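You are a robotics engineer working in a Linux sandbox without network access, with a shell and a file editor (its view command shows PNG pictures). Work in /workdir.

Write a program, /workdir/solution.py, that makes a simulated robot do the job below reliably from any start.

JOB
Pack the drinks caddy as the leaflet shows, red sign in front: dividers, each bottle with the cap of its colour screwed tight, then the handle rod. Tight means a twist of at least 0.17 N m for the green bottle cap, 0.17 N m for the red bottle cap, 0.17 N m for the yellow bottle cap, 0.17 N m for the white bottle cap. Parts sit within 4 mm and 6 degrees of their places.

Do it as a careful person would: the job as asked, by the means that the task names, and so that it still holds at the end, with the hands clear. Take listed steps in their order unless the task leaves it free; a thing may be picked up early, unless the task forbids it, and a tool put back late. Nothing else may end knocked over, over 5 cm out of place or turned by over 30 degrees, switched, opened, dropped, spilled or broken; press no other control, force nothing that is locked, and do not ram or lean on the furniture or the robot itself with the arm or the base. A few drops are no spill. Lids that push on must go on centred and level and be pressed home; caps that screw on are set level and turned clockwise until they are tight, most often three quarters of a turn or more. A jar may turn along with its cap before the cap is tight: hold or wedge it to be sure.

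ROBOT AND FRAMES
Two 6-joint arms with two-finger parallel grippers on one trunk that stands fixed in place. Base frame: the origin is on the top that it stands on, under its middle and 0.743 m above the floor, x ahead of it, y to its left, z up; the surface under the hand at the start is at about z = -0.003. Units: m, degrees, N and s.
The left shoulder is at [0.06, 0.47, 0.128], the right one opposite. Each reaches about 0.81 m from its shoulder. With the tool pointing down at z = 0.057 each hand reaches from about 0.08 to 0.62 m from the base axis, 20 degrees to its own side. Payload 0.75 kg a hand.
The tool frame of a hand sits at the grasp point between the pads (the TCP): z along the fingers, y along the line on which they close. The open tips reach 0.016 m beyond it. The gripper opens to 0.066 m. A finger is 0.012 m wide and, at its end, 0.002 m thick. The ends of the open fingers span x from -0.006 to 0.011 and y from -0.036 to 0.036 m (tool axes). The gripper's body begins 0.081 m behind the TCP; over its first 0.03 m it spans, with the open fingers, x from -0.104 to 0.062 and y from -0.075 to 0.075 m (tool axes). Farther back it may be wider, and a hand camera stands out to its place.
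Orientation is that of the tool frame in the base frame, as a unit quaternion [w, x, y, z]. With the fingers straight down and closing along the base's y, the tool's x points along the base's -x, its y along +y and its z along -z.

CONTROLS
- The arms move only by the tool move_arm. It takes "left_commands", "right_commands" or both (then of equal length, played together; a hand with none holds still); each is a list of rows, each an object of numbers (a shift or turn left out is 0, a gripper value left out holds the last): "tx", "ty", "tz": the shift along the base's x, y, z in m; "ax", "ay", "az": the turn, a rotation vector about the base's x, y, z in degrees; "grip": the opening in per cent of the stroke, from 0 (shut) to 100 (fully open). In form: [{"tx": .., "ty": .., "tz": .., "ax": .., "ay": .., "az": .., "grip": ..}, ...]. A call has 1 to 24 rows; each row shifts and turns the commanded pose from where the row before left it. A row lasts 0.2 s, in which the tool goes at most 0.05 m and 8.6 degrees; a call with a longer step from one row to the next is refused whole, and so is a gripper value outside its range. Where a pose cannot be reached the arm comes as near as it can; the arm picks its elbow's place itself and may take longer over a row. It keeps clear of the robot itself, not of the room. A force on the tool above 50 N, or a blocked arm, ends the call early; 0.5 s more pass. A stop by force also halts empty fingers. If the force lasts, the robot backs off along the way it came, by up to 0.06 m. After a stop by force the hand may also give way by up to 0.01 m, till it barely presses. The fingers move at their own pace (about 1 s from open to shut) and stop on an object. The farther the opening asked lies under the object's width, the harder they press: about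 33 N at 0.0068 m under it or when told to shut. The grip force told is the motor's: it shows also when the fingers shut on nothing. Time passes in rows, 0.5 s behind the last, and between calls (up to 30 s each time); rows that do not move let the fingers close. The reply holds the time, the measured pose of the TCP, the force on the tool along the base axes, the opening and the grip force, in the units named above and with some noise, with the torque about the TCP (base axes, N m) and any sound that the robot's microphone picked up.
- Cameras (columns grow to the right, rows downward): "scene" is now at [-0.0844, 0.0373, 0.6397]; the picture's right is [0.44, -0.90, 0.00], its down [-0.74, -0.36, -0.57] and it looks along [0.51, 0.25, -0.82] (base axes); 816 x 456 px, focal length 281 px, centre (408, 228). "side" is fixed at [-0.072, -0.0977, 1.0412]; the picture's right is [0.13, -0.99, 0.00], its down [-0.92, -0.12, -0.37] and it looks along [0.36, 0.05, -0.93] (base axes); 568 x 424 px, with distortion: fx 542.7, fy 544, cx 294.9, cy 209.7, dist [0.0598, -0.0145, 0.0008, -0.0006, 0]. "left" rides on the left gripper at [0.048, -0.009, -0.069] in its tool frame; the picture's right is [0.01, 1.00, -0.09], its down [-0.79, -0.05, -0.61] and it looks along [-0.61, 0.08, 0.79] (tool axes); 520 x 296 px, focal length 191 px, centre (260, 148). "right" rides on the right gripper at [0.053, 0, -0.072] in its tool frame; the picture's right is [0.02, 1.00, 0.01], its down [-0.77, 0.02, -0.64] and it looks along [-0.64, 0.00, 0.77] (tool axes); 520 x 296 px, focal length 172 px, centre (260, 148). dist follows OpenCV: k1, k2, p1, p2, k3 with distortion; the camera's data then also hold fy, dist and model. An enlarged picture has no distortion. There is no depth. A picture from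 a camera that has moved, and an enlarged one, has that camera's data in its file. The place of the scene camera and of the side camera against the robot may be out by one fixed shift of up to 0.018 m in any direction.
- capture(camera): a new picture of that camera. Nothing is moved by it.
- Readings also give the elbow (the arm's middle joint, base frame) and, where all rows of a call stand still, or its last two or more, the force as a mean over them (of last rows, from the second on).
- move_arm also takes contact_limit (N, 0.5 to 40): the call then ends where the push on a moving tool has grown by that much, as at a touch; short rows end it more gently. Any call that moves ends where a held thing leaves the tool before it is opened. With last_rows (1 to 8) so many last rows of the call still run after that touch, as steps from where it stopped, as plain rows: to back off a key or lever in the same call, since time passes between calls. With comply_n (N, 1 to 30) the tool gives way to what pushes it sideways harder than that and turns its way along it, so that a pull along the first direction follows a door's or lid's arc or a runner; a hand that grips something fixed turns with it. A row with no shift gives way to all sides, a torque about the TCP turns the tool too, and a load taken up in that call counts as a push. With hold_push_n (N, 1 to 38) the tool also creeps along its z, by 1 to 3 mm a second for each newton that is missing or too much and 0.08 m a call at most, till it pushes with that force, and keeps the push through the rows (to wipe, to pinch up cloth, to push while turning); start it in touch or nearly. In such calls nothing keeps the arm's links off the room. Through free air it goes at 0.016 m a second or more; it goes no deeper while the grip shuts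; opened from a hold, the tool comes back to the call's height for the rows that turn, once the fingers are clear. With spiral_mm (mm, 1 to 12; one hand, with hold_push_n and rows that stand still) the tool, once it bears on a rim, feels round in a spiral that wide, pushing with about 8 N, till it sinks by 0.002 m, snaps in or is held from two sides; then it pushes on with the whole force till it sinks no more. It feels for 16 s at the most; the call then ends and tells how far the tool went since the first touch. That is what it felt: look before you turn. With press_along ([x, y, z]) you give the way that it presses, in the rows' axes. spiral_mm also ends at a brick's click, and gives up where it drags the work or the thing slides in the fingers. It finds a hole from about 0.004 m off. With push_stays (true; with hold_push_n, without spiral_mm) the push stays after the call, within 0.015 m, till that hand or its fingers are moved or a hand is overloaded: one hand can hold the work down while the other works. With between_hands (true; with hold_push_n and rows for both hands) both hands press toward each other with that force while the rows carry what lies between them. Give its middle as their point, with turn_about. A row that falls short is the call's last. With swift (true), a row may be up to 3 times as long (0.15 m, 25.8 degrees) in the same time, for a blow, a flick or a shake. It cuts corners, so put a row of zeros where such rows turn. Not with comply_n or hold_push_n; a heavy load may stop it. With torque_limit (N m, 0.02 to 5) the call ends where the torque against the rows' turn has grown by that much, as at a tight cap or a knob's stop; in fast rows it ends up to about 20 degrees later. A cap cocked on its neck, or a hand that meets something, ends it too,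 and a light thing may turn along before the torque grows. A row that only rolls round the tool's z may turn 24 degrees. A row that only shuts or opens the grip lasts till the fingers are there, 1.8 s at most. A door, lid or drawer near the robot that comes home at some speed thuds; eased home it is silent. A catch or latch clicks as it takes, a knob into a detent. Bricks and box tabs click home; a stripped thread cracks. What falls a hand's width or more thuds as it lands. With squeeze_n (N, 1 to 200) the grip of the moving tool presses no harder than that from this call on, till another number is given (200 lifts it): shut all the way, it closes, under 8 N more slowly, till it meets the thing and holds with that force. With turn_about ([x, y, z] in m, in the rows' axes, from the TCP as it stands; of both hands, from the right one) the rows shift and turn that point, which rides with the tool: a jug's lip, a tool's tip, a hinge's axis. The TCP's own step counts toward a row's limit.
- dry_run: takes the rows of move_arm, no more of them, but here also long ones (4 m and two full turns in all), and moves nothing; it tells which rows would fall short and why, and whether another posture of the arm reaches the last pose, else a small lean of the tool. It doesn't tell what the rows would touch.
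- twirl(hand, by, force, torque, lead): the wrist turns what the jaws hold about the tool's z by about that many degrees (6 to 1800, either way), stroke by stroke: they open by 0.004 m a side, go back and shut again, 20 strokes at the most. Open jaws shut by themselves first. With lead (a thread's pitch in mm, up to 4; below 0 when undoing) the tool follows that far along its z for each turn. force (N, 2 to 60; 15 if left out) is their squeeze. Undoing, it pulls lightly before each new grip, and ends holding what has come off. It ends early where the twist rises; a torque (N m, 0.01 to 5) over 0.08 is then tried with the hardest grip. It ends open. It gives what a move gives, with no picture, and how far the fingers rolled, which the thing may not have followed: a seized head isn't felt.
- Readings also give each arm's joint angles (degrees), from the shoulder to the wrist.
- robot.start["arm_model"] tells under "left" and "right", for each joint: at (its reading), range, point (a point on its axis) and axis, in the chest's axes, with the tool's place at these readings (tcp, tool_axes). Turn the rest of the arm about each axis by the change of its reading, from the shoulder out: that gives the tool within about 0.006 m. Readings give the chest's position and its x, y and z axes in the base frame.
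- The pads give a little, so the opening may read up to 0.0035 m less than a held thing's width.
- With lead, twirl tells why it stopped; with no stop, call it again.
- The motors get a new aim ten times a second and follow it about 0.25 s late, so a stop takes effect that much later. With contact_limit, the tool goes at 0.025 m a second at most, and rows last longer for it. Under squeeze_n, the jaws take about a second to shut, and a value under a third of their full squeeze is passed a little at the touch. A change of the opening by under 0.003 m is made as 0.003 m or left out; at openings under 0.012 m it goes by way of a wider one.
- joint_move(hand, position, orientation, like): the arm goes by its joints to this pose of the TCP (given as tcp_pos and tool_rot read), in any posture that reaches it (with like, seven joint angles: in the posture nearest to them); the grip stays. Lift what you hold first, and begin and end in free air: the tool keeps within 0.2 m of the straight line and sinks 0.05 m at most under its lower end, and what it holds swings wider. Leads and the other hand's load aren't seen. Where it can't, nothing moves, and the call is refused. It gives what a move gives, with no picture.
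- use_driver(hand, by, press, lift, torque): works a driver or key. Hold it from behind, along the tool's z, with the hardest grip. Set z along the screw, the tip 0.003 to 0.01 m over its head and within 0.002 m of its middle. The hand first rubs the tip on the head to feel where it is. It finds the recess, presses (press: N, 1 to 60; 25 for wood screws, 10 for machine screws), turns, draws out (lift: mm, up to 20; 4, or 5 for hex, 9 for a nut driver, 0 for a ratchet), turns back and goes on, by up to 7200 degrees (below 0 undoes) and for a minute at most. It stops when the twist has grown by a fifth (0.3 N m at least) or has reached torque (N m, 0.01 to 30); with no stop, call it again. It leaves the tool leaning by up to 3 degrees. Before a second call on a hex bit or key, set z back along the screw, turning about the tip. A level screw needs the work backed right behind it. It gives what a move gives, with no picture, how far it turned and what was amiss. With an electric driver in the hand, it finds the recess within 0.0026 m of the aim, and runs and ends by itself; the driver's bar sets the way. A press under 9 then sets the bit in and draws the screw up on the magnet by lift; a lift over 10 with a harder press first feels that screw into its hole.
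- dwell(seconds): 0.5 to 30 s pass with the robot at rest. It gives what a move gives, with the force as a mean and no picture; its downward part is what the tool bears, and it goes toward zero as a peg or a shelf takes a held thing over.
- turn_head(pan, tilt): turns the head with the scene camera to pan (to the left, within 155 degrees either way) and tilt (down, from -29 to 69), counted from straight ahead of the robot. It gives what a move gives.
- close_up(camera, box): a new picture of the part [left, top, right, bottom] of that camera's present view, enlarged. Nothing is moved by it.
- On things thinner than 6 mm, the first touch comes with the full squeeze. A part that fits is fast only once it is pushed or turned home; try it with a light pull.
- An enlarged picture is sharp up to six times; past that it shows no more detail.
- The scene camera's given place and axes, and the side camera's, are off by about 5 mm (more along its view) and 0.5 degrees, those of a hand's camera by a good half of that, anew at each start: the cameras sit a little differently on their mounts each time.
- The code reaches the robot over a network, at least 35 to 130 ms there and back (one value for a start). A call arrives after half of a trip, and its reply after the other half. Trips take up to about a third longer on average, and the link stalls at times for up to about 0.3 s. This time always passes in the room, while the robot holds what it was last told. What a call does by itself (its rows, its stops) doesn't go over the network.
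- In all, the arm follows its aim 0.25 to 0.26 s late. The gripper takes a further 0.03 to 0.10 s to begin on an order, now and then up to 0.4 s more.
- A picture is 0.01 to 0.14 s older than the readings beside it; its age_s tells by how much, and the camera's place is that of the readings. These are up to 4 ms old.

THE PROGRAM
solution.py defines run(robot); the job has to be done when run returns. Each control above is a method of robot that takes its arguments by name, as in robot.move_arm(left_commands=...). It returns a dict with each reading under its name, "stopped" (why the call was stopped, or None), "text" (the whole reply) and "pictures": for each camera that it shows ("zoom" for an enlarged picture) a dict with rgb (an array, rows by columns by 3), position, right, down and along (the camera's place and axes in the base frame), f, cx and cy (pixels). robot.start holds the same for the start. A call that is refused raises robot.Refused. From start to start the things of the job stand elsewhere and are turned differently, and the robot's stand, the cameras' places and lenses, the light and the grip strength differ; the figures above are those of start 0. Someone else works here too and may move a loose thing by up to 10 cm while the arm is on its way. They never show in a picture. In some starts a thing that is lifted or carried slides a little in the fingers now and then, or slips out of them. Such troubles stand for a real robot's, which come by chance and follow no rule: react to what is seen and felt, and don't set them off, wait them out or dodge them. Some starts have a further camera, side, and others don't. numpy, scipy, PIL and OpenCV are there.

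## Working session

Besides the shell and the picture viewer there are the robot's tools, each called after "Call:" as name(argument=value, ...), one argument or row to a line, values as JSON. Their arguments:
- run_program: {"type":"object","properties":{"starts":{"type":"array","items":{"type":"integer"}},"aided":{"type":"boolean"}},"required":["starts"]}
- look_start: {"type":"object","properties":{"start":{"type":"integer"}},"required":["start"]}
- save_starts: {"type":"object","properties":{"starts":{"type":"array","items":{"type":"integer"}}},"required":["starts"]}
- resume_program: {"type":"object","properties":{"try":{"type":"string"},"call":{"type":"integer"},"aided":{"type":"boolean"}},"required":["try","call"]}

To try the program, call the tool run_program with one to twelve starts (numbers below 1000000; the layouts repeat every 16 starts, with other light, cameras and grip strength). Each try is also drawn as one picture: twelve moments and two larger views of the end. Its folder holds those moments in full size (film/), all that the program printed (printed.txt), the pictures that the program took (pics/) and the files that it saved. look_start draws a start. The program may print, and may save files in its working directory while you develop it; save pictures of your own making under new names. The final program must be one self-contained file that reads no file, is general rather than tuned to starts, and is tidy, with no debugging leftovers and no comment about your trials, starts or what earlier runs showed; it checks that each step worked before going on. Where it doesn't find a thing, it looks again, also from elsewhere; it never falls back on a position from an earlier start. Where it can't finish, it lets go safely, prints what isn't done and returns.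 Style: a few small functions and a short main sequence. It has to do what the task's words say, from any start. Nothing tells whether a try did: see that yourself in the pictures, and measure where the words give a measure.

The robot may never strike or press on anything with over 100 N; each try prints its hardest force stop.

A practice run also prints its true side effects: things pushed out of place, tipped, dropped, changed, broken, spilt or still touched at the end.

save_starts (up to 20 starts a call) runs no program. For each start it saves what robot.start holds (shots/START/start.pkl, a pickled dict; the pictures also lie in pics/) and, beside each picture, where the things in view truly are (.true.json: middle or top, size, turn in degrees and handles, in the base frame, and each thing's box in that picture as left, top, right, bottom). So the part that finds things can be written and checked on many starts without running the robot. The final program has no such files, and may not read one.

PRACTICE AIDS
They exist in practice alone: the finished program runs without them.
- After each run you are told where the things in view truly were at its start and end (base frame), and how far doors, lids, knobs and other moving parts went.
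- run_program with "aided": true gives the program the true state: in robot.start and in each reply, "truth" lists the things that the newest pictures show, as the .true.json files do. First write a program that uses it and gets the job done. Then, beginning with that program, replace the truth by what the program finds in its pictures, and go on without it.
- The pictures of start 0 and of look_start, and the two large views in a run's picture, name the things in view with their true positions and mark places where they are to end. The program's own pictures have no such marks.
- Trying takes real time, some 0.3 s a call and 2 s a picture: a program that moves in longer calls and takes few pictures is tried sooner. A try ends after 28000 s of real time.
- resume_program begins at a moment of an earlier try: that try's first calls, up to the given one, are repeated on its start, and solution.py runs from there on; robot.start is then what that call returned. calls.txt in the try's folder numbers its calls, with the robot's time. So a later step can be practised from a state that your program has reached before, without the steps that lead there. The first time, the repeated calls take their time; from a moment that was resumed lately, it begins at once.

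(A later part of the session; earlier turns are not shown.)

```bash
cd /workdir && ls && wc -l src/* dev/* && cat dev/build.sh && cat src/a_geometry.py src/b_shapes.py
```

```text
__pycache__
dev
pics
runs
shots
solution.py
src
start0
w
   105 src/a_geometry.py
   175 src/b_shapes.py
   209 src/c_vision.py
   175 src/d_arm.py
   115 src/e_finding.py
    66 src/f_planning.py
   142 src/g_handling.py
    98 src/h_job.py
    63 dev/base.py
    24 dev/brief.py
     6 dev/build.sh
    55 dev/dbg.py
    30 dev/e1.py
    37 dev/e2.py
    18 dev/e3.py
    29 dev/e4.py
    11 dev/e5.py
    29 dev/e6.py
    19 dev/e7.py
    41 dev/e8.py
    33 dev/e9.py
     5 dev/ed.py
   136 dev/hook.py
    32 dev/lib.py
    70 dev/mock.py
    50 dev/models.py
    10 dev/mont.py
    17 dev/t1.py
    14 dev/t10.py
    16 dev/t11.py
    21 dev/t12.py
    16 dev/t13.py
    20 dev/t14.py
    11 dev/t15.py
     9 dev/t16.py
    13 dev/t2.py
    26 dev/t3.py
    14 dev/t4.py
    25 dev/t5.py
    34 dev/t6.py
    15 dev/t7.py
    13 dev/t8.py
     7 dev/t9.py
     9 dev/tw.py
   113 dev/vis.py
  2176 total
#!/bin/bash
# build.sh [experiment [checkpoint file]]
cd /workdir
if [ -z "$1" ]; then cat src/*.py > solution.py; else cat src/*.py dev/hook.py dev/$1.py > solution.py; fi
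if [ -n "$2" ]; then echo "CP = '$(cat $2)'" >> solution.py; fi
python3 -m py_compile solution.py
"""Pack the drinks caddy: dividers, bottles, caps, handle rod."""
from functools import lru_cache

import cv2
import numpy as np
from numpy.linalg import inv, norm
from scipy.spatial import ConvexHull
from scipy.spatial.transform import Rotation

MM = 0.001


class Trouble(Exception):
    """A step that did not work."""


# ---------------------------------------------------------------- geometry

def rot(*vector):
    """Rotation matrix of a rotation vector in degrees."""
    return Rotation.from_rotvec(np.ravel(vector).astype(float), degrees=True).as_matrix()


def rotvec(R):
    return Rotation.from_matrix(R[:3, :3]).as_rotvec(degrees=True)


def pose(p=(0, 0, 0), R=np.eye(3)):
    T = np.eye(4)
    T[:3, :3], T[:3, 3] = R, p
    return T


def apply(T, points):
    return np.asarray(points) @ T[:3, :3].T + T[:3, 3]


def nudged(T, shift=(0, 0, 0), turn=(0, 0, 0)):
    """T shifted, and turned about its own origin, along the base axes."""
    return pose(T[:3, 3] + shift, rot(turn) @ T[:3, :3])


def raised(T, height):
    return nudged(T, (0, 0, height))


def gap(A, B):
    """The shift and the turn that take pose A to pose B."""
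    return B[:3, 3] - A[:3, 3], rotvec(B[:3, :3] @ A[:3, :3].T)


def along(T, distance):
    """T moved along its own z."""
    return nudged(T, distance * T[:3, 2])


def unit(v):
    return np.asarray(v, float) / norm(v)


def heading(T):
    return np.degrees(np.arctan2(T[1, 0], T[0, 0]))


def wrap(angle, period=360):
    return (angle + period / 2) % period - period / 2


def grid(*axes):
    return np.stack(np.meshgrid(*axes, indexing="ij"), -1).reshape(-1, len(axes)).astype(float)


def span(half, step):
    n = np.ceil(half / step)
    return np.arange(-n, n + 1) * step


class Placed:
    """Something with a pose T. It may ride on a carrier, and then keeps its seat on that."""

    def __init__(self, seat, carrier=None):
        self.seat, self.carrier = seat, carrier

    @property
    def T(self):
        return self.carrier.T @ self.seat if self.carrier else self.seat

    @T.setter
    def T(self, T):
        self.seat = inv(self.carrier.T) @ T if self.carrier else T

    def ride(self, carrier):
        self.carrier, self.T = carrier, self.T

    def rides(self, thing):
        return self is thing or bool(self.carrier and self.carrier.rides(thing))

    def hinge(self, rider):
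        """The frame in which a rider's small shifts and turns are told."""
        return pose(rider.T[:3, 3], self.T[:3, :3])

    def frame(self):
        return self.carrier.hinge(self) if self.carrier else pose(self.T[:3, 3])


# ---------------------------------------------------------------- shapes (mm, at scale 1)

class Shape:
    """Convex solids and sample points on their edges. Marks add edges but hide nothing."""

    def __init__(self, solids, marks=(), spacing=2.0, crease=0.8):
        hulls = [ConvexHull(points) for points in [*solids, *marks]]
        self.planes = [np.unique(h.equations.round(5), axis=0) for h in hulls[:len(solids)]]
        self.corners = np.vstack(solids)
        self.middle, self.radius = (self.corners.min(0) + self.corners.max(0)) / 2, norm(np.ptp(self.corners, axis=0)) / 2
        self.skin = np.vstack([self.surface(h) for h in hulls[:len(solids)]])
        rows = np.vstack([self.edge_rows(h, k, spacing) for k, h in enumerate(hulls)])
        points, n1, n2, owner = rows[:, :3], rows[:, 6:9], rows[:, 9:12], rows[:, 13]
        mark, sharp = owner >= len(solids), (n1 * n2).sum(1) < crease
        a, b, c = (self.inside(points + 0.1 * (i * n1 + j * n2), owner) & ~mark
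                   for i, j in ((1, -1), (-1, 1), (1, 1)))
        concave = sharp & c & (a != b)
        n1[concave & a] *= -1
        n2[concave & b] *= -1
        keep = np.where(mark, sharp, ~(a | b | c) | concave)
        self.points, self.tangents, self.n1, self.n2 = np.split(rows[keep, :12], 4, axis=1)
        self.lengths, self.sharp = rows[keep, 12], sharp[keep]

    @staticmethod
    def edge_rows(hull, owner, spacing):
        rows, normals = [], hull.equations[:, :3]
        for i, neighbours in enumerate(hull.neighbors):
            for j in neighbours[(neighbours > i) & (normals[neighbours] @ normals[i] < 0.9999)]:
                a, b = hull.points[np.intersect1d(hull.simplices[i], hull.simplices[j])]
                n = int(np.ceil(norm(b - a) / spacing))
                rest = np.r_[unit(b - a), normals[i], normals[j], norm(b - a) / n, owner]
                rows += [np.r_[a + (k + 0.5) / n * (b - a), rest] for k in range(n)]
        return np.array(rows)

    @staticmethod
    def surface(hull, spacing=6):
        weights = grid(*[np.linspace(0, 1, int(norm(np.ptp(hull.points, axis=0)) / spacing) + 2)] * 2)
        weights = weights[weights.sum(1) < 1.001]
        points = (np.c_[weights, 1 - weights.sum(1)] @ hull.points[hull.simplices]).reshape(-1, 3)
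        return np.vstack([hull.points, points[np.unique(points // spacing, axis=0, return_index=True)[1]]])

    def distance(self, points):
        """How near the nearest of the points comes; below 0 if one is inside."""
        near = points[((points > self.corners.min(0) - 30) & (points < self.corners.max(0) + 30)).all(1)]
        return min((p[:, :3] @ near.T + p[:, 3:]).max(0).min(initial=30) for p in self.planes)

    def inside(self, points, owner=-1):
        return np.any([((points @ p[:, :3].T + p[:, 3]).max(1) < 0) & (owner != k)
                       for k, p in enumerate(self.planes)], axis=0)

    def outline(self, eye):
        """The samples on silhouettes, and on creases that face the eye."""
        rays = eye - self.points
        front1, front2 = (rays * self.n1).sum(1) > 0, (rays * self.n2).sum(1) > 0
        return np.flatnonzero((front1 != front2) | (front1 & self.sharp))

    def hides(self, eye, points, margin=-0.15):
        rays = points - eye
        end, hidden = 1 - 0.5 / norm(rays, axis=1), np.zeros(len(points), bool)
        for p in self.planes:
            slope = rays @ p[:, :3].T + 1e-12
            t = -(p[:, :3] @ eye + p[:, 3] - margin) / slope
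            enter, leave = np.where(slope < 0, t, 0).max(1), np.where(slope > 0, t, 1).min(1)
            hidden |= np.maximum(enter, 0) < np.minimum(leave, end)
        return hidden


def circle(radius, n=32):
    a = np.arange(n) * 2 * np.pi / n
    return radius * np.c_[np.cos(a), np.sin(a)]


def prism(outline, axis, *levels):
    return np.vstack([np.insert(np.array(outline, float), axis, v, axis=1) for v in levels])


def rounded(a, b, c):
    corner = np.array([(a, b - c), (a - 0.3 * c, b - 0.3 * c), (a - c, b)])
    return np.vstack([corner * signs for signs in grid((-1, 1), (-1, 1))])


FLOOR, RIB_TOP, WALL_TOP, POST_X, HOLE_Z, CADDY_TOP = 8.0, 53.4, 55.2, 65.0, 179.0, 195.7
DIVIDER_TOP, NECK_TOP, CAP_TOP, ROD_END = 66.0, 124.0, 18.0, 83.5


def caddy_shape():
    """x runs from post to post; the red sign is on the -y wall."""
    solids, marks = [grid((-60.4, 60.4), (-50.7, 50.7), (0, FLOOR))], []
    for e in (-1, 1):
        end = (e * 60.4, e * 69.5)
        solids += [grid((-69.5, 69.5), (e * 50.7, e * 57), (0, WALL_TOP)),
                   grid(end, (-57, 57), (0, WALL_TOP)),
                   grid(end, (-15.5, 15.5), (WALL_TOP, 166.5)),
                   prism(circle(CADDY_TOP - HOLE_Z) + (0, HOLE_Z), 0, *end)]
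        marks.append(prism(circle(7.6, 24) + (0, HOLE_Z), 0, *end))
        for rib in ((-5.2, -3.2), (3.2, 5.2)):
            solids += [grid((e * 57.7, e * 60.4), rib, (FLOOR, RIB_TOP)),
                       grid(rib, (e * 48, e * 50.7), (FLOOR, RIB_TOP))]
    return Shape(solids, marks)


def divider_shape(half, slot_on_top):
    top = DIVIDER_TOP
    side = [(half - 2, 0), (half, 4), (half, top - 18), (half - 18, top)]
    side += [(5, top), (3, top - 4), (3, 0)] if slot_on_top else [(3, top), (3, 4), (5, 0)]
    bridge = grid((-3, 3), (-2.5, 2.5), (0, 30) if slot_on_top else (30, top))
    return Shape([prism(np.array(side) * (e, 1), 1, -2.5, 2.5) for e in (-1, 1)] + [bridge])


def bottle_shape():
    body = np.vstack([prism(rounded(21, 16, 6.5), 2, 0), prism(rounded(25, 20, 6.5), 2, 3, 91.5),
                      prism(circle(15, 16), 2, 107)])
    collar, neck = prism(circle(16.6), 2, 107, 108.7), prism(circle(13), 2, 108.7, NECK_TOP)
    label = grid((-18, 18), (-20.1, 20.1), (51, 79.3))
    return Shape([body, collar, neck], [label], crease=0.3)


def fingertip_shape(opening):
    """The last 26 mm of both fingers, in the tool frame."""
    g = opening / 2
    tips = Shape([np.vstack([grid((-1.3, 8.3), (e * g, e * (g + 1.8)), (16,)),
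                             grid((-9.3, 14.2), (e * (g + 1.9), e * (g + 11.5)), (-10,))])
                  for e in (-1, 1)], spacing=1, crease=-1)
    tips.n2[tips.points[:, 2] < -9] = tips.n1[tips.points[:, 2] < -9]
    return tips


@lru_cache(None)
def hand_shape(opening):
    """Fingers, rail, wrist and camera bracket, in the tool frame."""
    g = opening / 2
    sections = ((16, -1.3, 8.3, 0, 2), (-38, -19, 25, 3.5, 24), (-60, -28, 34, 5, 26), (-81, -18, 24, 5, 26))
    fingers = [np.vstack([grid((x0, x1), (e * (g + y0), e * (g + y1)), (z,)) for z, x0, x1, y0, y1 in sections])
               for e in (-1, 1)]
    boxes = (((-33, 24), (-75, 75), (-110, -81)), ((-38, 24), (-30, 30), (-230, -110)),
             ((-108, -38), (-22, 22), (-158, -111)), ((24, 62), (-10, 10), (-110, -85)))
    return Shape(fingers + [grid(*b) for b in boxes], spacing=200)


CADDY, BOTTLE = caddy_shape(), bottle_shape()
LONG, SHORT = divider_shape(60, True), divider_shape(50, False)
CAP = Shape([np.vstack([prism(circle(17.5), 2, 0, CAP_TOP - 1.4), prism(circle(16.4), 2, CAP_TOP)])], crease=0.7)
ROD = Shape([np.vstack([prism(circle(7, 24), 0, 4 - ROD_END, ROD_END - 4),
                        prism(circle(5.2, 24), 0, -ROD_END, ROD_END)])])


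class Body(Placed):
    """A shape in the room."""

    def __init__(self, name, shape, seat=np.eye(4), scale=1.0, carrier=None):
        super().__init__(seat, carrier)
        self.name, self.shape, self.scale, self.known = name, shape, scale, False

    def world(self, points):
        return apply(self.T, np.asarray(points) * self.scale * MM)

    def local(self, points):
        return apply(inv(self.T), points) / (self.scale * MM)

    def at(self, point, R=np.eye(3)):
        """The seat, on this body, of a frame at one of its points."""
        return pose(np.asarray(point) * self.scale * MM, R)

    def bounds(self, margin=0.0):
        corners = self.shape.corners
        return self.world(grid(*zip(corners.min(0) - margin, corners.max(0) + margin)))

    def distance(self, other):
        """How near another body comes, in mm; 30 at the most."""
        if norm(self.local(other.world(other.shape.middle)) - self.shape.middle) > 1.1 * (self.shape.radius + other.shape.radius) + 30:
            return 30
        return min(self.shape.distance(self.local(other.world(other.shape.points[::3]))),
                   other.shape.distance(other.local(self.world(self.shape.corners))))
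```

```bash
cd /workdir && cat src/c_vision.py src/d_arm.py
```

```text
# ---------------------------------------------------------------- fitting shapes to pictures

def camera_pose(picture):
    U, _, Vt = np.linalg.svd(np.c_[picture["right"], picture["down"], picture["along"]])
    return pose(picture["position"], U @ Vt)


class View(Placed):
    """A picture at the pose of its camera, and the hands that block its sight."""

    def __init__(self, picture, camera, hands=()):
        super().__init__(np.eye(4), camera)
        self.f, self.centre = picture["f"], np.array([picture["cx"], picture["cy"]]) - 0.5
        self.rgb = np.asarray(picture["rgb"], np.uint8)
        self.size = np.array(self.rgb.shape[1::-1])
        self.log = np.log(cv2.GaussianBlur(self.rgb.astype(np.float32), (0, 0), 0.7) + 25)
        self.hands, self.distances, self.maps, self.margin = hands, None, {}, 0.7

    def project(self, points):
        x = apply(inv(self.T), points)
        return self.centre + self.f * x[..., :2] / np.maximum(x[..., 2:], MM)

    def pixels(self, points, motions):
        """Columns and rows of the points after each of many motions (4 x 4)."""
        x = np.float32((inv(self.T) @ motions)[:, :3]) @ np.float32(np.c_[points, np.ones(len(points))].T)
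        return np.float32(self.f) * x[:, :2] / np.maximum(x[:, 2:], MM) + np.float32(self.centre)[:, None]

    def sample(self, maps, layers, points, motions):
        """For each motion, the mean over the points of what their layers of the maps hold."""
        u, v = np.int32(self.pixels(points, motions) + 0.5).swapaxes(0, 1)
        inside = (u >= 0) & (u < self.size[0]) & (v >= 0) & (v < self.size[1])
        return (maps[layers, v * inside, u * inside] * inside).sum(1) / max(len(points), 1)

    def contains(self, X):
        uv = self.project(X)
        return (apply(inv(self.T), X)[:, 2] > 0.02) & (uv > 3).all(1) & (uv < self.size - 4).all(1)

    def visible(self, X, bodies):
        """Indices of the points of the first body that are in the picture and not hidden."""
        eye, uv, index = self.T[:3, 3], self.project(X), np.flatnonzero(self.contains(X))
        for other in [*self.hands, *bodies]:
            box = self.project(other.bounds(5))
            if len(index) and (box.min(0) < uv[index].max(0)).all() and (box.max(0) > uv[index].min(0)).all():
                margin = -0.15 if other is bodies[0] else self.margin if other in bodies or self.rides(other.carrier) else 5
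                index = index[~other.shape.hides(other.local(eye), other.local(X[index]), margin)]
        return index

    def edges(self, body, others=()):
        """Indices of the body's edge samples that can be seen."""
        index = body.shape.outline(body.local(self.T[:3, 3]))
        return index[self.visible(body.world(body.shape.points[index]), list(dict.fromkeys([body, *others])))]

    def tints(self):
        """Log red/green and green/blue of each pixel, against the picture's grey."""
        return -np.diff(self.log - np.median(self.log[::4, ::4], axis=(0, 1)), axis=2)

    def tint(self, X, bodies):
        """The tint of the more colourful half of the points in sight."""
        u, v = np.int32(self.project(X[self.visible(X, bodies)]) + 0.5).T
        tints = self.tints()[v, u]
        strength = norm(tints, axis=1)
        return np.median(tints[strength >= np.median(strength)], axis=0) if len(u) else np.zeros(2)

    def trace(self, body, index):
        """Place, pixel, image direction and weight (by image length) of edge samples."""
        shape = body.shape
        X = body.world(shape.points[index])
        uv = self.project(X)
        way = (self.project(body.world(shape.points[index] + 0.01 * shape.tangents[index])) - uv) * 100
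        size = norm(way, axis=1) + 1e-9
        return X, uv, way / size[:, None], np.minimum(size * shape.lengths[index], 6) / 6

    def nearest_edges(self, uv, way, sigma):
        """The offset across each sample to the likeliest picture edge, and a weight from 0 to 1."""
        steps = span(int(2.5 * sigma + 3), 1)
        lines = uv[:, None] + steps[:, None] * (way[:, ::-1] * (-1, 1))[:, None]
        profile = np.mean([cv2.remap(self.log, (lines + a * way[:, None]).astype(np.float32), None,
                                     cv2.INTER_LINEAR, borderMode=cv2.BORDER_REPLICATE)
                           for a in (-1.5, 0, 1.5)], axis=0)
        slope = norm(profile[:, 2:] - profile[:, :-2], axis=2)
        a, b, c = slope[:, :-2], slope[:, 1:-1], slope[:, 2:]
        peak = (b > a) & (b >= c)
        offset = peak * (steps[2:-2] + 0.5 * (c - a) / np.maximum(2 * b - a - c, 1e-6))
        weight = peak * b ** 2 / (b ** 2 + 0.1 ** 2) * (0.5 + 0.5 * b / (slope.max(1, keepdims=True) + 1e-6))
        weight = weight * np.exp(-0.5 * (offset / sigma) ** 2)
        best = np.arange(len(uv)), weight.argmax(1)
        return offset[best], weight[best]

    def closeness(self, tolerance):
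        """For each of 8 edge directions, a map of how near such an edge is, less the local mean."""
        if self.distances is None:
            smooth = cv2.GaussianBlur(self.log, (0, 0), 0.8)
            gx, gy = (cv2.Sobel(smooth, cv2.CV_32F, *d) for d in ((1, 0), (0, 1)))
            strongest = (gx ** 2 + gy ** 2).argmax(2)[..., None]
            gx, gy = (np.take_along_axis(g, strongest, 2)[..., 0] for g in (gx, gy))
            edges = cv2.Canny(np.int16(gx * 500), np.int16(gy * 500), 45, 100, L2gradient=True) > 0
            angle = np.degrees(np.arctan2(gy, gx)) + 90
            self.distances = [cv2.distanceTransform(np.uint8(~edges | (abs(wrap(angle - 22.5 * k, 180)) > 20)),
                                                    cv2.DIST_L2, 3) for k in range(8)]
        if tolerance not in self.maps:
            maps = [np.exp(-0.5 * np.minimum(d / tolerance, 9) ** 2) for d in self.distances]
            self.maps[tolerance] = np.array([m - 0.7 * cv2.blur(m, (8 * tolerance + 1,) * 2) for m in maps])
        return self.maps[tolerance]


def fit(views, bodies, free, others=(), sigmas=(3, 2, 1.3, 1), scale_sd=0.0):
    """Move the free things till the bodies' edges lie on those in the pictures.

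    free maps each thing to six standard deviations (mm, degrees) of its present pose.
    Returns the share of the visible edges that the pictures show, of each body and of "all".
    """
    things = list(free)
    sd = np.r_[np.ravel([free[t] for t in things]), scale_sd]
    moved = np.zeros(len(sd))
    for sigma in sigmas:
        seen = [(v, b, v.edges(b, [*bodies, *others])) for v in views for b in bodies]
        for _ in range(2):
            A, y, tally = np.eye(len(sd)), -moved, {b: np.array([0, 3.0]) for b in bodies}
            for view, body, index in (s for s in seen if len(s[2])):
                X, uv, way, length = view.trace(body, index)
                offset, weight = view.nearest_edges(uv, way, sigma)
                tally[body] += weight @ length, length.sum()
                across, T = way[:, ::-1] * (-1, 1), view.T
                g = np.c_[across * view.f, -((uv - view.centre) * across).sum(1)] @ T[:3, :3].T
                g /= ((X - T[:3, 3]) @ T[:3, 2])[:, None]
                J = np.zeros((len(X), len(sd)))
                J[:, -1] = (g * (X - body.T[:3, 3])).sum(1)
                for k, thing in enumerate(things):
                    if body.rides(thing) != view.rides(thing):
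                        F = thing.frame()
                        R = F[:3, :3] * (1 if body.rides(thing) else -1)
                        J[:, 6 * k:6 * k + 6] = np.c_[g @ R * MM, np.radians(np.cross(X - F[:3, 3], g)) @ R]
                J, weight = J * sd, weight * length / (2 * sigma ** 2)
                A, y = A + J.T @ (J * weight[:, None]), y + J.T @ (weight * offset)
            step = np.linalg.solve(A, y)
            moved += step
            for thing, change in zip(things, (sd * step)[:-1].reshape(-1, 1, 6)):
                thing.T = motions_of(thing, change)[0] @ thing.T
            for body in bodies:
                body.scale *= 1 + scale_sd * step[-1]
    return {b: found / total for b, (found, total) in {**tally, "all": sum(tally.values())}.items()}


class Outline:
    """A sample of the edges that a view shows of some bodies, to try many small motions on."""

    def __init__(self, view, bodies, others=(), count=160):
        traces = [view.trace(b, view.edges(b, [*bodies, *others])) for b in bodies]
        X, _, way, length = (np.concatenate(column) for column in zip(*traces))
        direction = np.round(np.degrees(np.arctan2(way[:, 1], way[:, 0])) / 22.5).astype(int) % 8
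        weight = length / np.sqrt(np.bincount(direction, length)[direction] + 3)
        pick = np.searchsorted(np.cumsum(weight), np.linspace(0.001, 0.999, count * (len(X) > 8)) * weight.sum())
        self.view, self.points, self.direction = view, X[pick], direction[pick]

    def scores(self, motions, maps):
        return self.view.sample(maps, self.direction, self.points, motions)


def motions_of(thing, changes):
    """The motions (4 x 4) that shift a thing and turn it about its origin by rows of mm and degrees."""
    origin, axes = thing.frame()[:3, 3], thing.frame()[:3, :3]
    motions = np.tile(np.eye(4), (len(changes), 1, 1))
    motions[:, :3, :3] = Rotation.from_rotvec(changes[:, 3:] @ axes.T, degrees=True).as_matrix()
    motions[:, :3, 3] = origin - motions[:, :3, :3] @ origin + changes[:, :3] @ axes.T * MM
    return motions


def peaks(scores, places, apart, count):
    """Indices of the best scores whose places lie apart from each other."""
    scores, found = np.array(scores, float), []
    while len(found) < count and np.isfinite(scores).any():
        found.append(scores.argmax())
        scores[norm(places - places[found[-1]], axis=1) < apart] = -np.inf
    return found


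def search(thing, sd, views, bodies, others=()):
    """Move one thing to where the pictures agree best, within a few standard deviations (mm, degrees)."""
    outlines = [o for view in views for o in [Outline(view, bodies, others)] if o.points.size]
    random, steps = np.random.default_rng(0), np.zeros((1, 6))

    def motions(steps):
        return inv(motions_of(thing, steps * sd)) if views[0].rides(thing) else motions_of(thing, steps * sd)

    spreads = [norm(o.view.pixels(o.points, motions(random.normal(size=(50, 6)))).std(0), axis=0).mean() for o in outlines]
    for width, count, keep in ((1.3, 5000, 8), (0.4, 500, 5), (0.15, 500, 1)) if outlines else ():
        steps = (steps[:, None] + width * random.normal(size=(count, 6))).reshape(-1, 6)
        scores = np.mean([o.scores(motions(steps), o.view.closeness(int(np.clip(spread * width ** 0.6 / 7, 2, 12))))
                          for o, spread in zip(outlines, spreads)], axis=0)
        places = np.hstack([o.view.pixels(o.points[::20], motions(steps)).reshape(len(steps), -1) for o in outlines])
        steps = steps[peaks(scores - 0.002 * (steps ** 2).sum(1), places, 0.8 * norm(spreads), keep)]
    thing.T = motions_of(thing, steps * sd)[0] @ thing.T


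def match(thing, sd, views, bodies, others, widths=(0, 1, 1.7, 3)):
    """Fit one thing, searching ever more widely till the pictures show most of the bodies' edges. Returns that share."""
    start, results = thing.T, []
    for width in widths:
        thing.T = start
        if width:
            search(thing, width * np.array(sd), views, bodies, others)
        share = fit(views, bodies, {thing: max(width, 1) * np.array(sd)}, others)["all"]
        results.append((share - 0.01 * len(results), thing.T))
        if share > 0.6:
            break
    share, thing.T = max(results, key=lambda result: result[0])
    return share


# ---------------------------------------------------------------- the robot

DOWN = np.diag([-1.0, 1.0, -1.0])
STILL = (0, 0, 0)
STROKE = 66.0
PINCH = np.array([3.5, 0, 9]) * MM
UPPER_ARM, FOREARM, HAND = 0.306, 0.3, 0.2


class Arm(Placed):
    """One arm. Its pose is the true one: the reading plus the error that the cameras last showed."""

    def __init__(self, rig, name):
        self.rig, self.name, self.side, self.carrier = rig, name, 1 if name == "left" else -1, None
        self.shoulder = np.add(rig.state["arm_model"][name]["point"][1], rig.state["chest position"])
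        self.error, self.load, self.seen, self.drag = np.zeros((2, 3)), None, None, [1.5] * 3
        self.update()
        self.camera = Placed(inv(self.read) @ camera_pose(rig.state["pictures"][name]), self)

    def update(self):
        position, quaternion, width = (self.rig.state[f"{self.name}_{k}"] for k in ("tcp_pos", "tool_rot", "grip_width"))
        self.read = pose(position, Rotation.from_quat(np.roll(quaternion, -1)).as_matrix())
        self.seat, self.opening = nudged(self.read, *self.error), width / MM

    @Placed.T.setter
    def T(self, T):
        self.seat, self.error = T, np.array(gap(self.read, T))

    def hinge(self, rider):
        return self.T @ pose(PINCH)

    def hand(self):
        return Body(self.name, hand_shape(round(self.opening)), carrier=self)

    def doubt(self):
        """Standard deviations of its pose (mm, degrees): they grow with the way since the last look."""
        if self.seen is None:
            return np.array([8, 8, 8, 3, 3, 4.5])
        shift, turn = gap(self.seen, self.read)
        return np.array([1, 1, 1, 0.35, 0.35, 0.45]) * min(1 + 20 * norm(shift) + 0.04 * norm(turn), 5)

    def pivot(self):
        """The frame that is steered: at the foot of the load, or else the tool's."""
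        return pose(self.load.seat[:3, 3]) if self.load else np.eye(4)

    def joints(self, T):
        """Stretch (0 to 1), then forearm roll, wrist pitch and wrist roll in degrees, for a tool pose."""
        T = nudged(T, *-self.error)
        wrist = T[:3, 3] - HAND * T[:3, 2] - self.shoulder
        reach = norm(wrist)
        across = unit([-wrist[1], wrist[0], 0])
        bend = np.arccos(np.clip((FOREARM ** 2 + reach ** 2 - UPPER_ARM ** 2) / (2 * FOREARM * reach), -1, 1))
        forearm, z = rot(np.degrees(bend) * across) @ unit(wrist), T[:3, 2]
        x = np.cross(unit(np.cross(forearm, z)), z)
        angles = (np.arctan2(z @ across, z @ np.cross(across, forearm)), np.arccos(forearm @ z),
                  np.arctan2(np.cross(x, T[:3, 0]) @ z, x @ T[:3, 0]))
        return reach / (UPPER_ARM + FOREARM), *np.degrees(angles)

    def slack(self, T):
        """How far a pose is inside the arm's range: below 0 out of reach, 1 or more at ease."""
        stretch, twist, pitch, roll = self.joints(T)
        x, y, _ = along(nudged(T, *-self.error), -HAND)[:3, 3]
        return min((0.985 - stretch) / 0.06, (stretch - 0.25) / 0.1, (100 - abs(twist)) / 40,
                   (120 - pitch) / 10, (pitch - 15) / 20, (165 - abs(roll)) / 20,
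                   (np.hypot(x, max(y * self.side, 0)) - 0.065) / 0.025)

    def line(self, start, goal, step):
        """Poses along a straight line. They turn about the vertical, the way round that the wrist allows."""
        roll = self.joints(goal)[3] - self.joints(start)[3]
        start, goal = start @ self.pivot(), goal @ self.pivot()
        *_, z, w = Rotation.from_matrix((goal @ inv(start))[:3, :3]).as_quat()
        yaw = wrap(2 * np.degrees(np.arctan2(z, w)) + roll) - roll
        shift, tilt = gap(start, nudged(goal, turn=(0, 0, -yaw)))
        n = int(max(norm(shift) / step, (norm(tilt) + abs(yaw)) / 8)) + 1
        return [nudged(nudged(start, t * shift, t * tilt), turn=(0, 0, t * yaw)) @ inv(self.pivot())
                for t in np.arange(n + 1) / n]

    def send(self, rows, **options):
        """Play rows of (shift, turn) or (shift, turn, opening in mm); returns why it stopped, or None."""
        rows = [dict(zip(("tx", "ty", "tz", "ax", "ay", "az", "grip"),
                         map(float, [*row[0], *row[1], *(min(100, 100 * g / STROKE) for g in row[2:])])))
                for row in rows]
        for k in range(0, len(rows), 24):
            stopped = self.rig.call("move_arm", **{f"{self.name}_commands": rows[k:k + 24]}, **options)["stopped"]
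            if stopped:
                return stopped
        return None

    def move(self, goal, step=0.03, **options):
        poses = [nudged(T, *-self.error) for T in self.line(self.T, goal, step)]
        stopped = self.send([gap(a, b) for a, b in zip(poses, poses[1:])], **options)
        if stopped:
            raise Trouble(f"the {self.name} arm was stopped: {stopped}")

    def reach(self, goal, step=0.03):
        """Move, and make up for it if the soft joints fall well short."""
        self.move(goal, step)
        if norm(self.miss(goal)[0]) > 8:
            self.move(goal, 0.01)

    def miss(self, goal):
        """The shift in mm and the turn that the pivot still has to make to a goal."""
        shift, turn = gap(self.T @ self.pivot(), goal @ self.pivot())
        return shift / MM, turn

    def shift(self, shift, turn=STILL, **options):
        """Shift the pivot by so many mm, and turn the tool about it."""
        self.move(nudged(self.T @ self.pivot(), np.multiply(shift, MM), turn) @ inv(self.pivot()), 0.005, **options)

    def force(self):
        return np.array(self.rig.state[f"{self.name}_ft_force"])

    def feed(self, goal, way=(0, 0, -1), step=4.0, limit=4.0):
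        """Go to a goal along a way in short steps that mend the sideways error. False if something blocks it."""
        for _ in range(30):
            shift, turn = self.miss(goal)
            ahead = shift @ way
            if ahead < 1:
                return True
            self.shift(0.8 * (shift - ahead * np.array(way)) + min(step, ahead + 1.5) * np.array(way), 0.8 * turn)
            push = -self.force() @ way
            if push > max(np.median(self.drag[-15:]), 1) + limit:
                return False
            if ahead - self.miss(goal)[0] @ way > step / 2:
                self.drag.append(push)
        return False

    def grip(self, opening, **options):
        self.send([(STILL, STILL, opening)], **options)


class Rig:
    """The robot: its last readings, its two arms and its cameras."""

    def __init__(self, robot):
        self.robot, self.state = robot, dict(robot.start)
        self.left, self.right = self.arms = [Arm(self, name) for name in ("left", "right")]
        self.head = Placed(camera_pose(self.state["pictures"]["scene"]))
        self.parts = {name: Body(name, shape) for kind, shape in KINDS.items() for name in TINTS if name.endswith(kind)}
        self.caddy = self.parts["caddy"]

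    def known(self):
        return [part for part in self.parts.values() if part.known]

    def call(self, control, **arguments):
        reply = getattr(self.robot, control)(**arguments)
        self.state.update({key: value for key, value in reply.items() if key != "pictures"})
        for arm in self.arms:
            arm.update()
        return reply

    def aim_head(self, pan, tilt):
        self.call("turn_head", pan=pan, tilt=tilt)
        self.head.T = camera_pose(self.call("capture", camera="scene")["pictures"]["scene"])

    def view(self, points, arm=None):
        """A picture from an arm's camera or from the head, enlarged to the given points."""
        name, camera = (arm.name, arm.camera) if arm else ("scene", self.head)
        whole = View(self.state["pictures"][name], camera)
        uv = np.clip(whole.project(points), 0, whole.size)
        half = np.clip(max(np.ptp(uv, axis=0) / whole.size) / 2, 1 / 12, 1 / 2) * whole.size
        middle = np.clip((uv.min(0) + uv.max(0)) / 2, half, whole.size - half)
        box = [int(v) for v in (*(middle - half), *(middle + half))]
        picture = self.call("close_up", camera=name, box=box)["pictures"]["zoom"]
        return View(picture, camera, [a.hand() for a in self.arms])

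    def calibrate(self, arm):
        """Find where the hand camera truly sits, from the open fingertips in its picture."""
        tips = Body("fingertips", fingertip_shape(arm.opening), carrier=arm)
        view = self.view(tips.bounds(8), arm)
        view.hands, sd = [], [4, 4, 4, 0.05, 0.05, 0.05]
        search(arm.camera, sd, [view], [tips])
        return fit([view], [tips], {arm.camera: sd})[tips]
```

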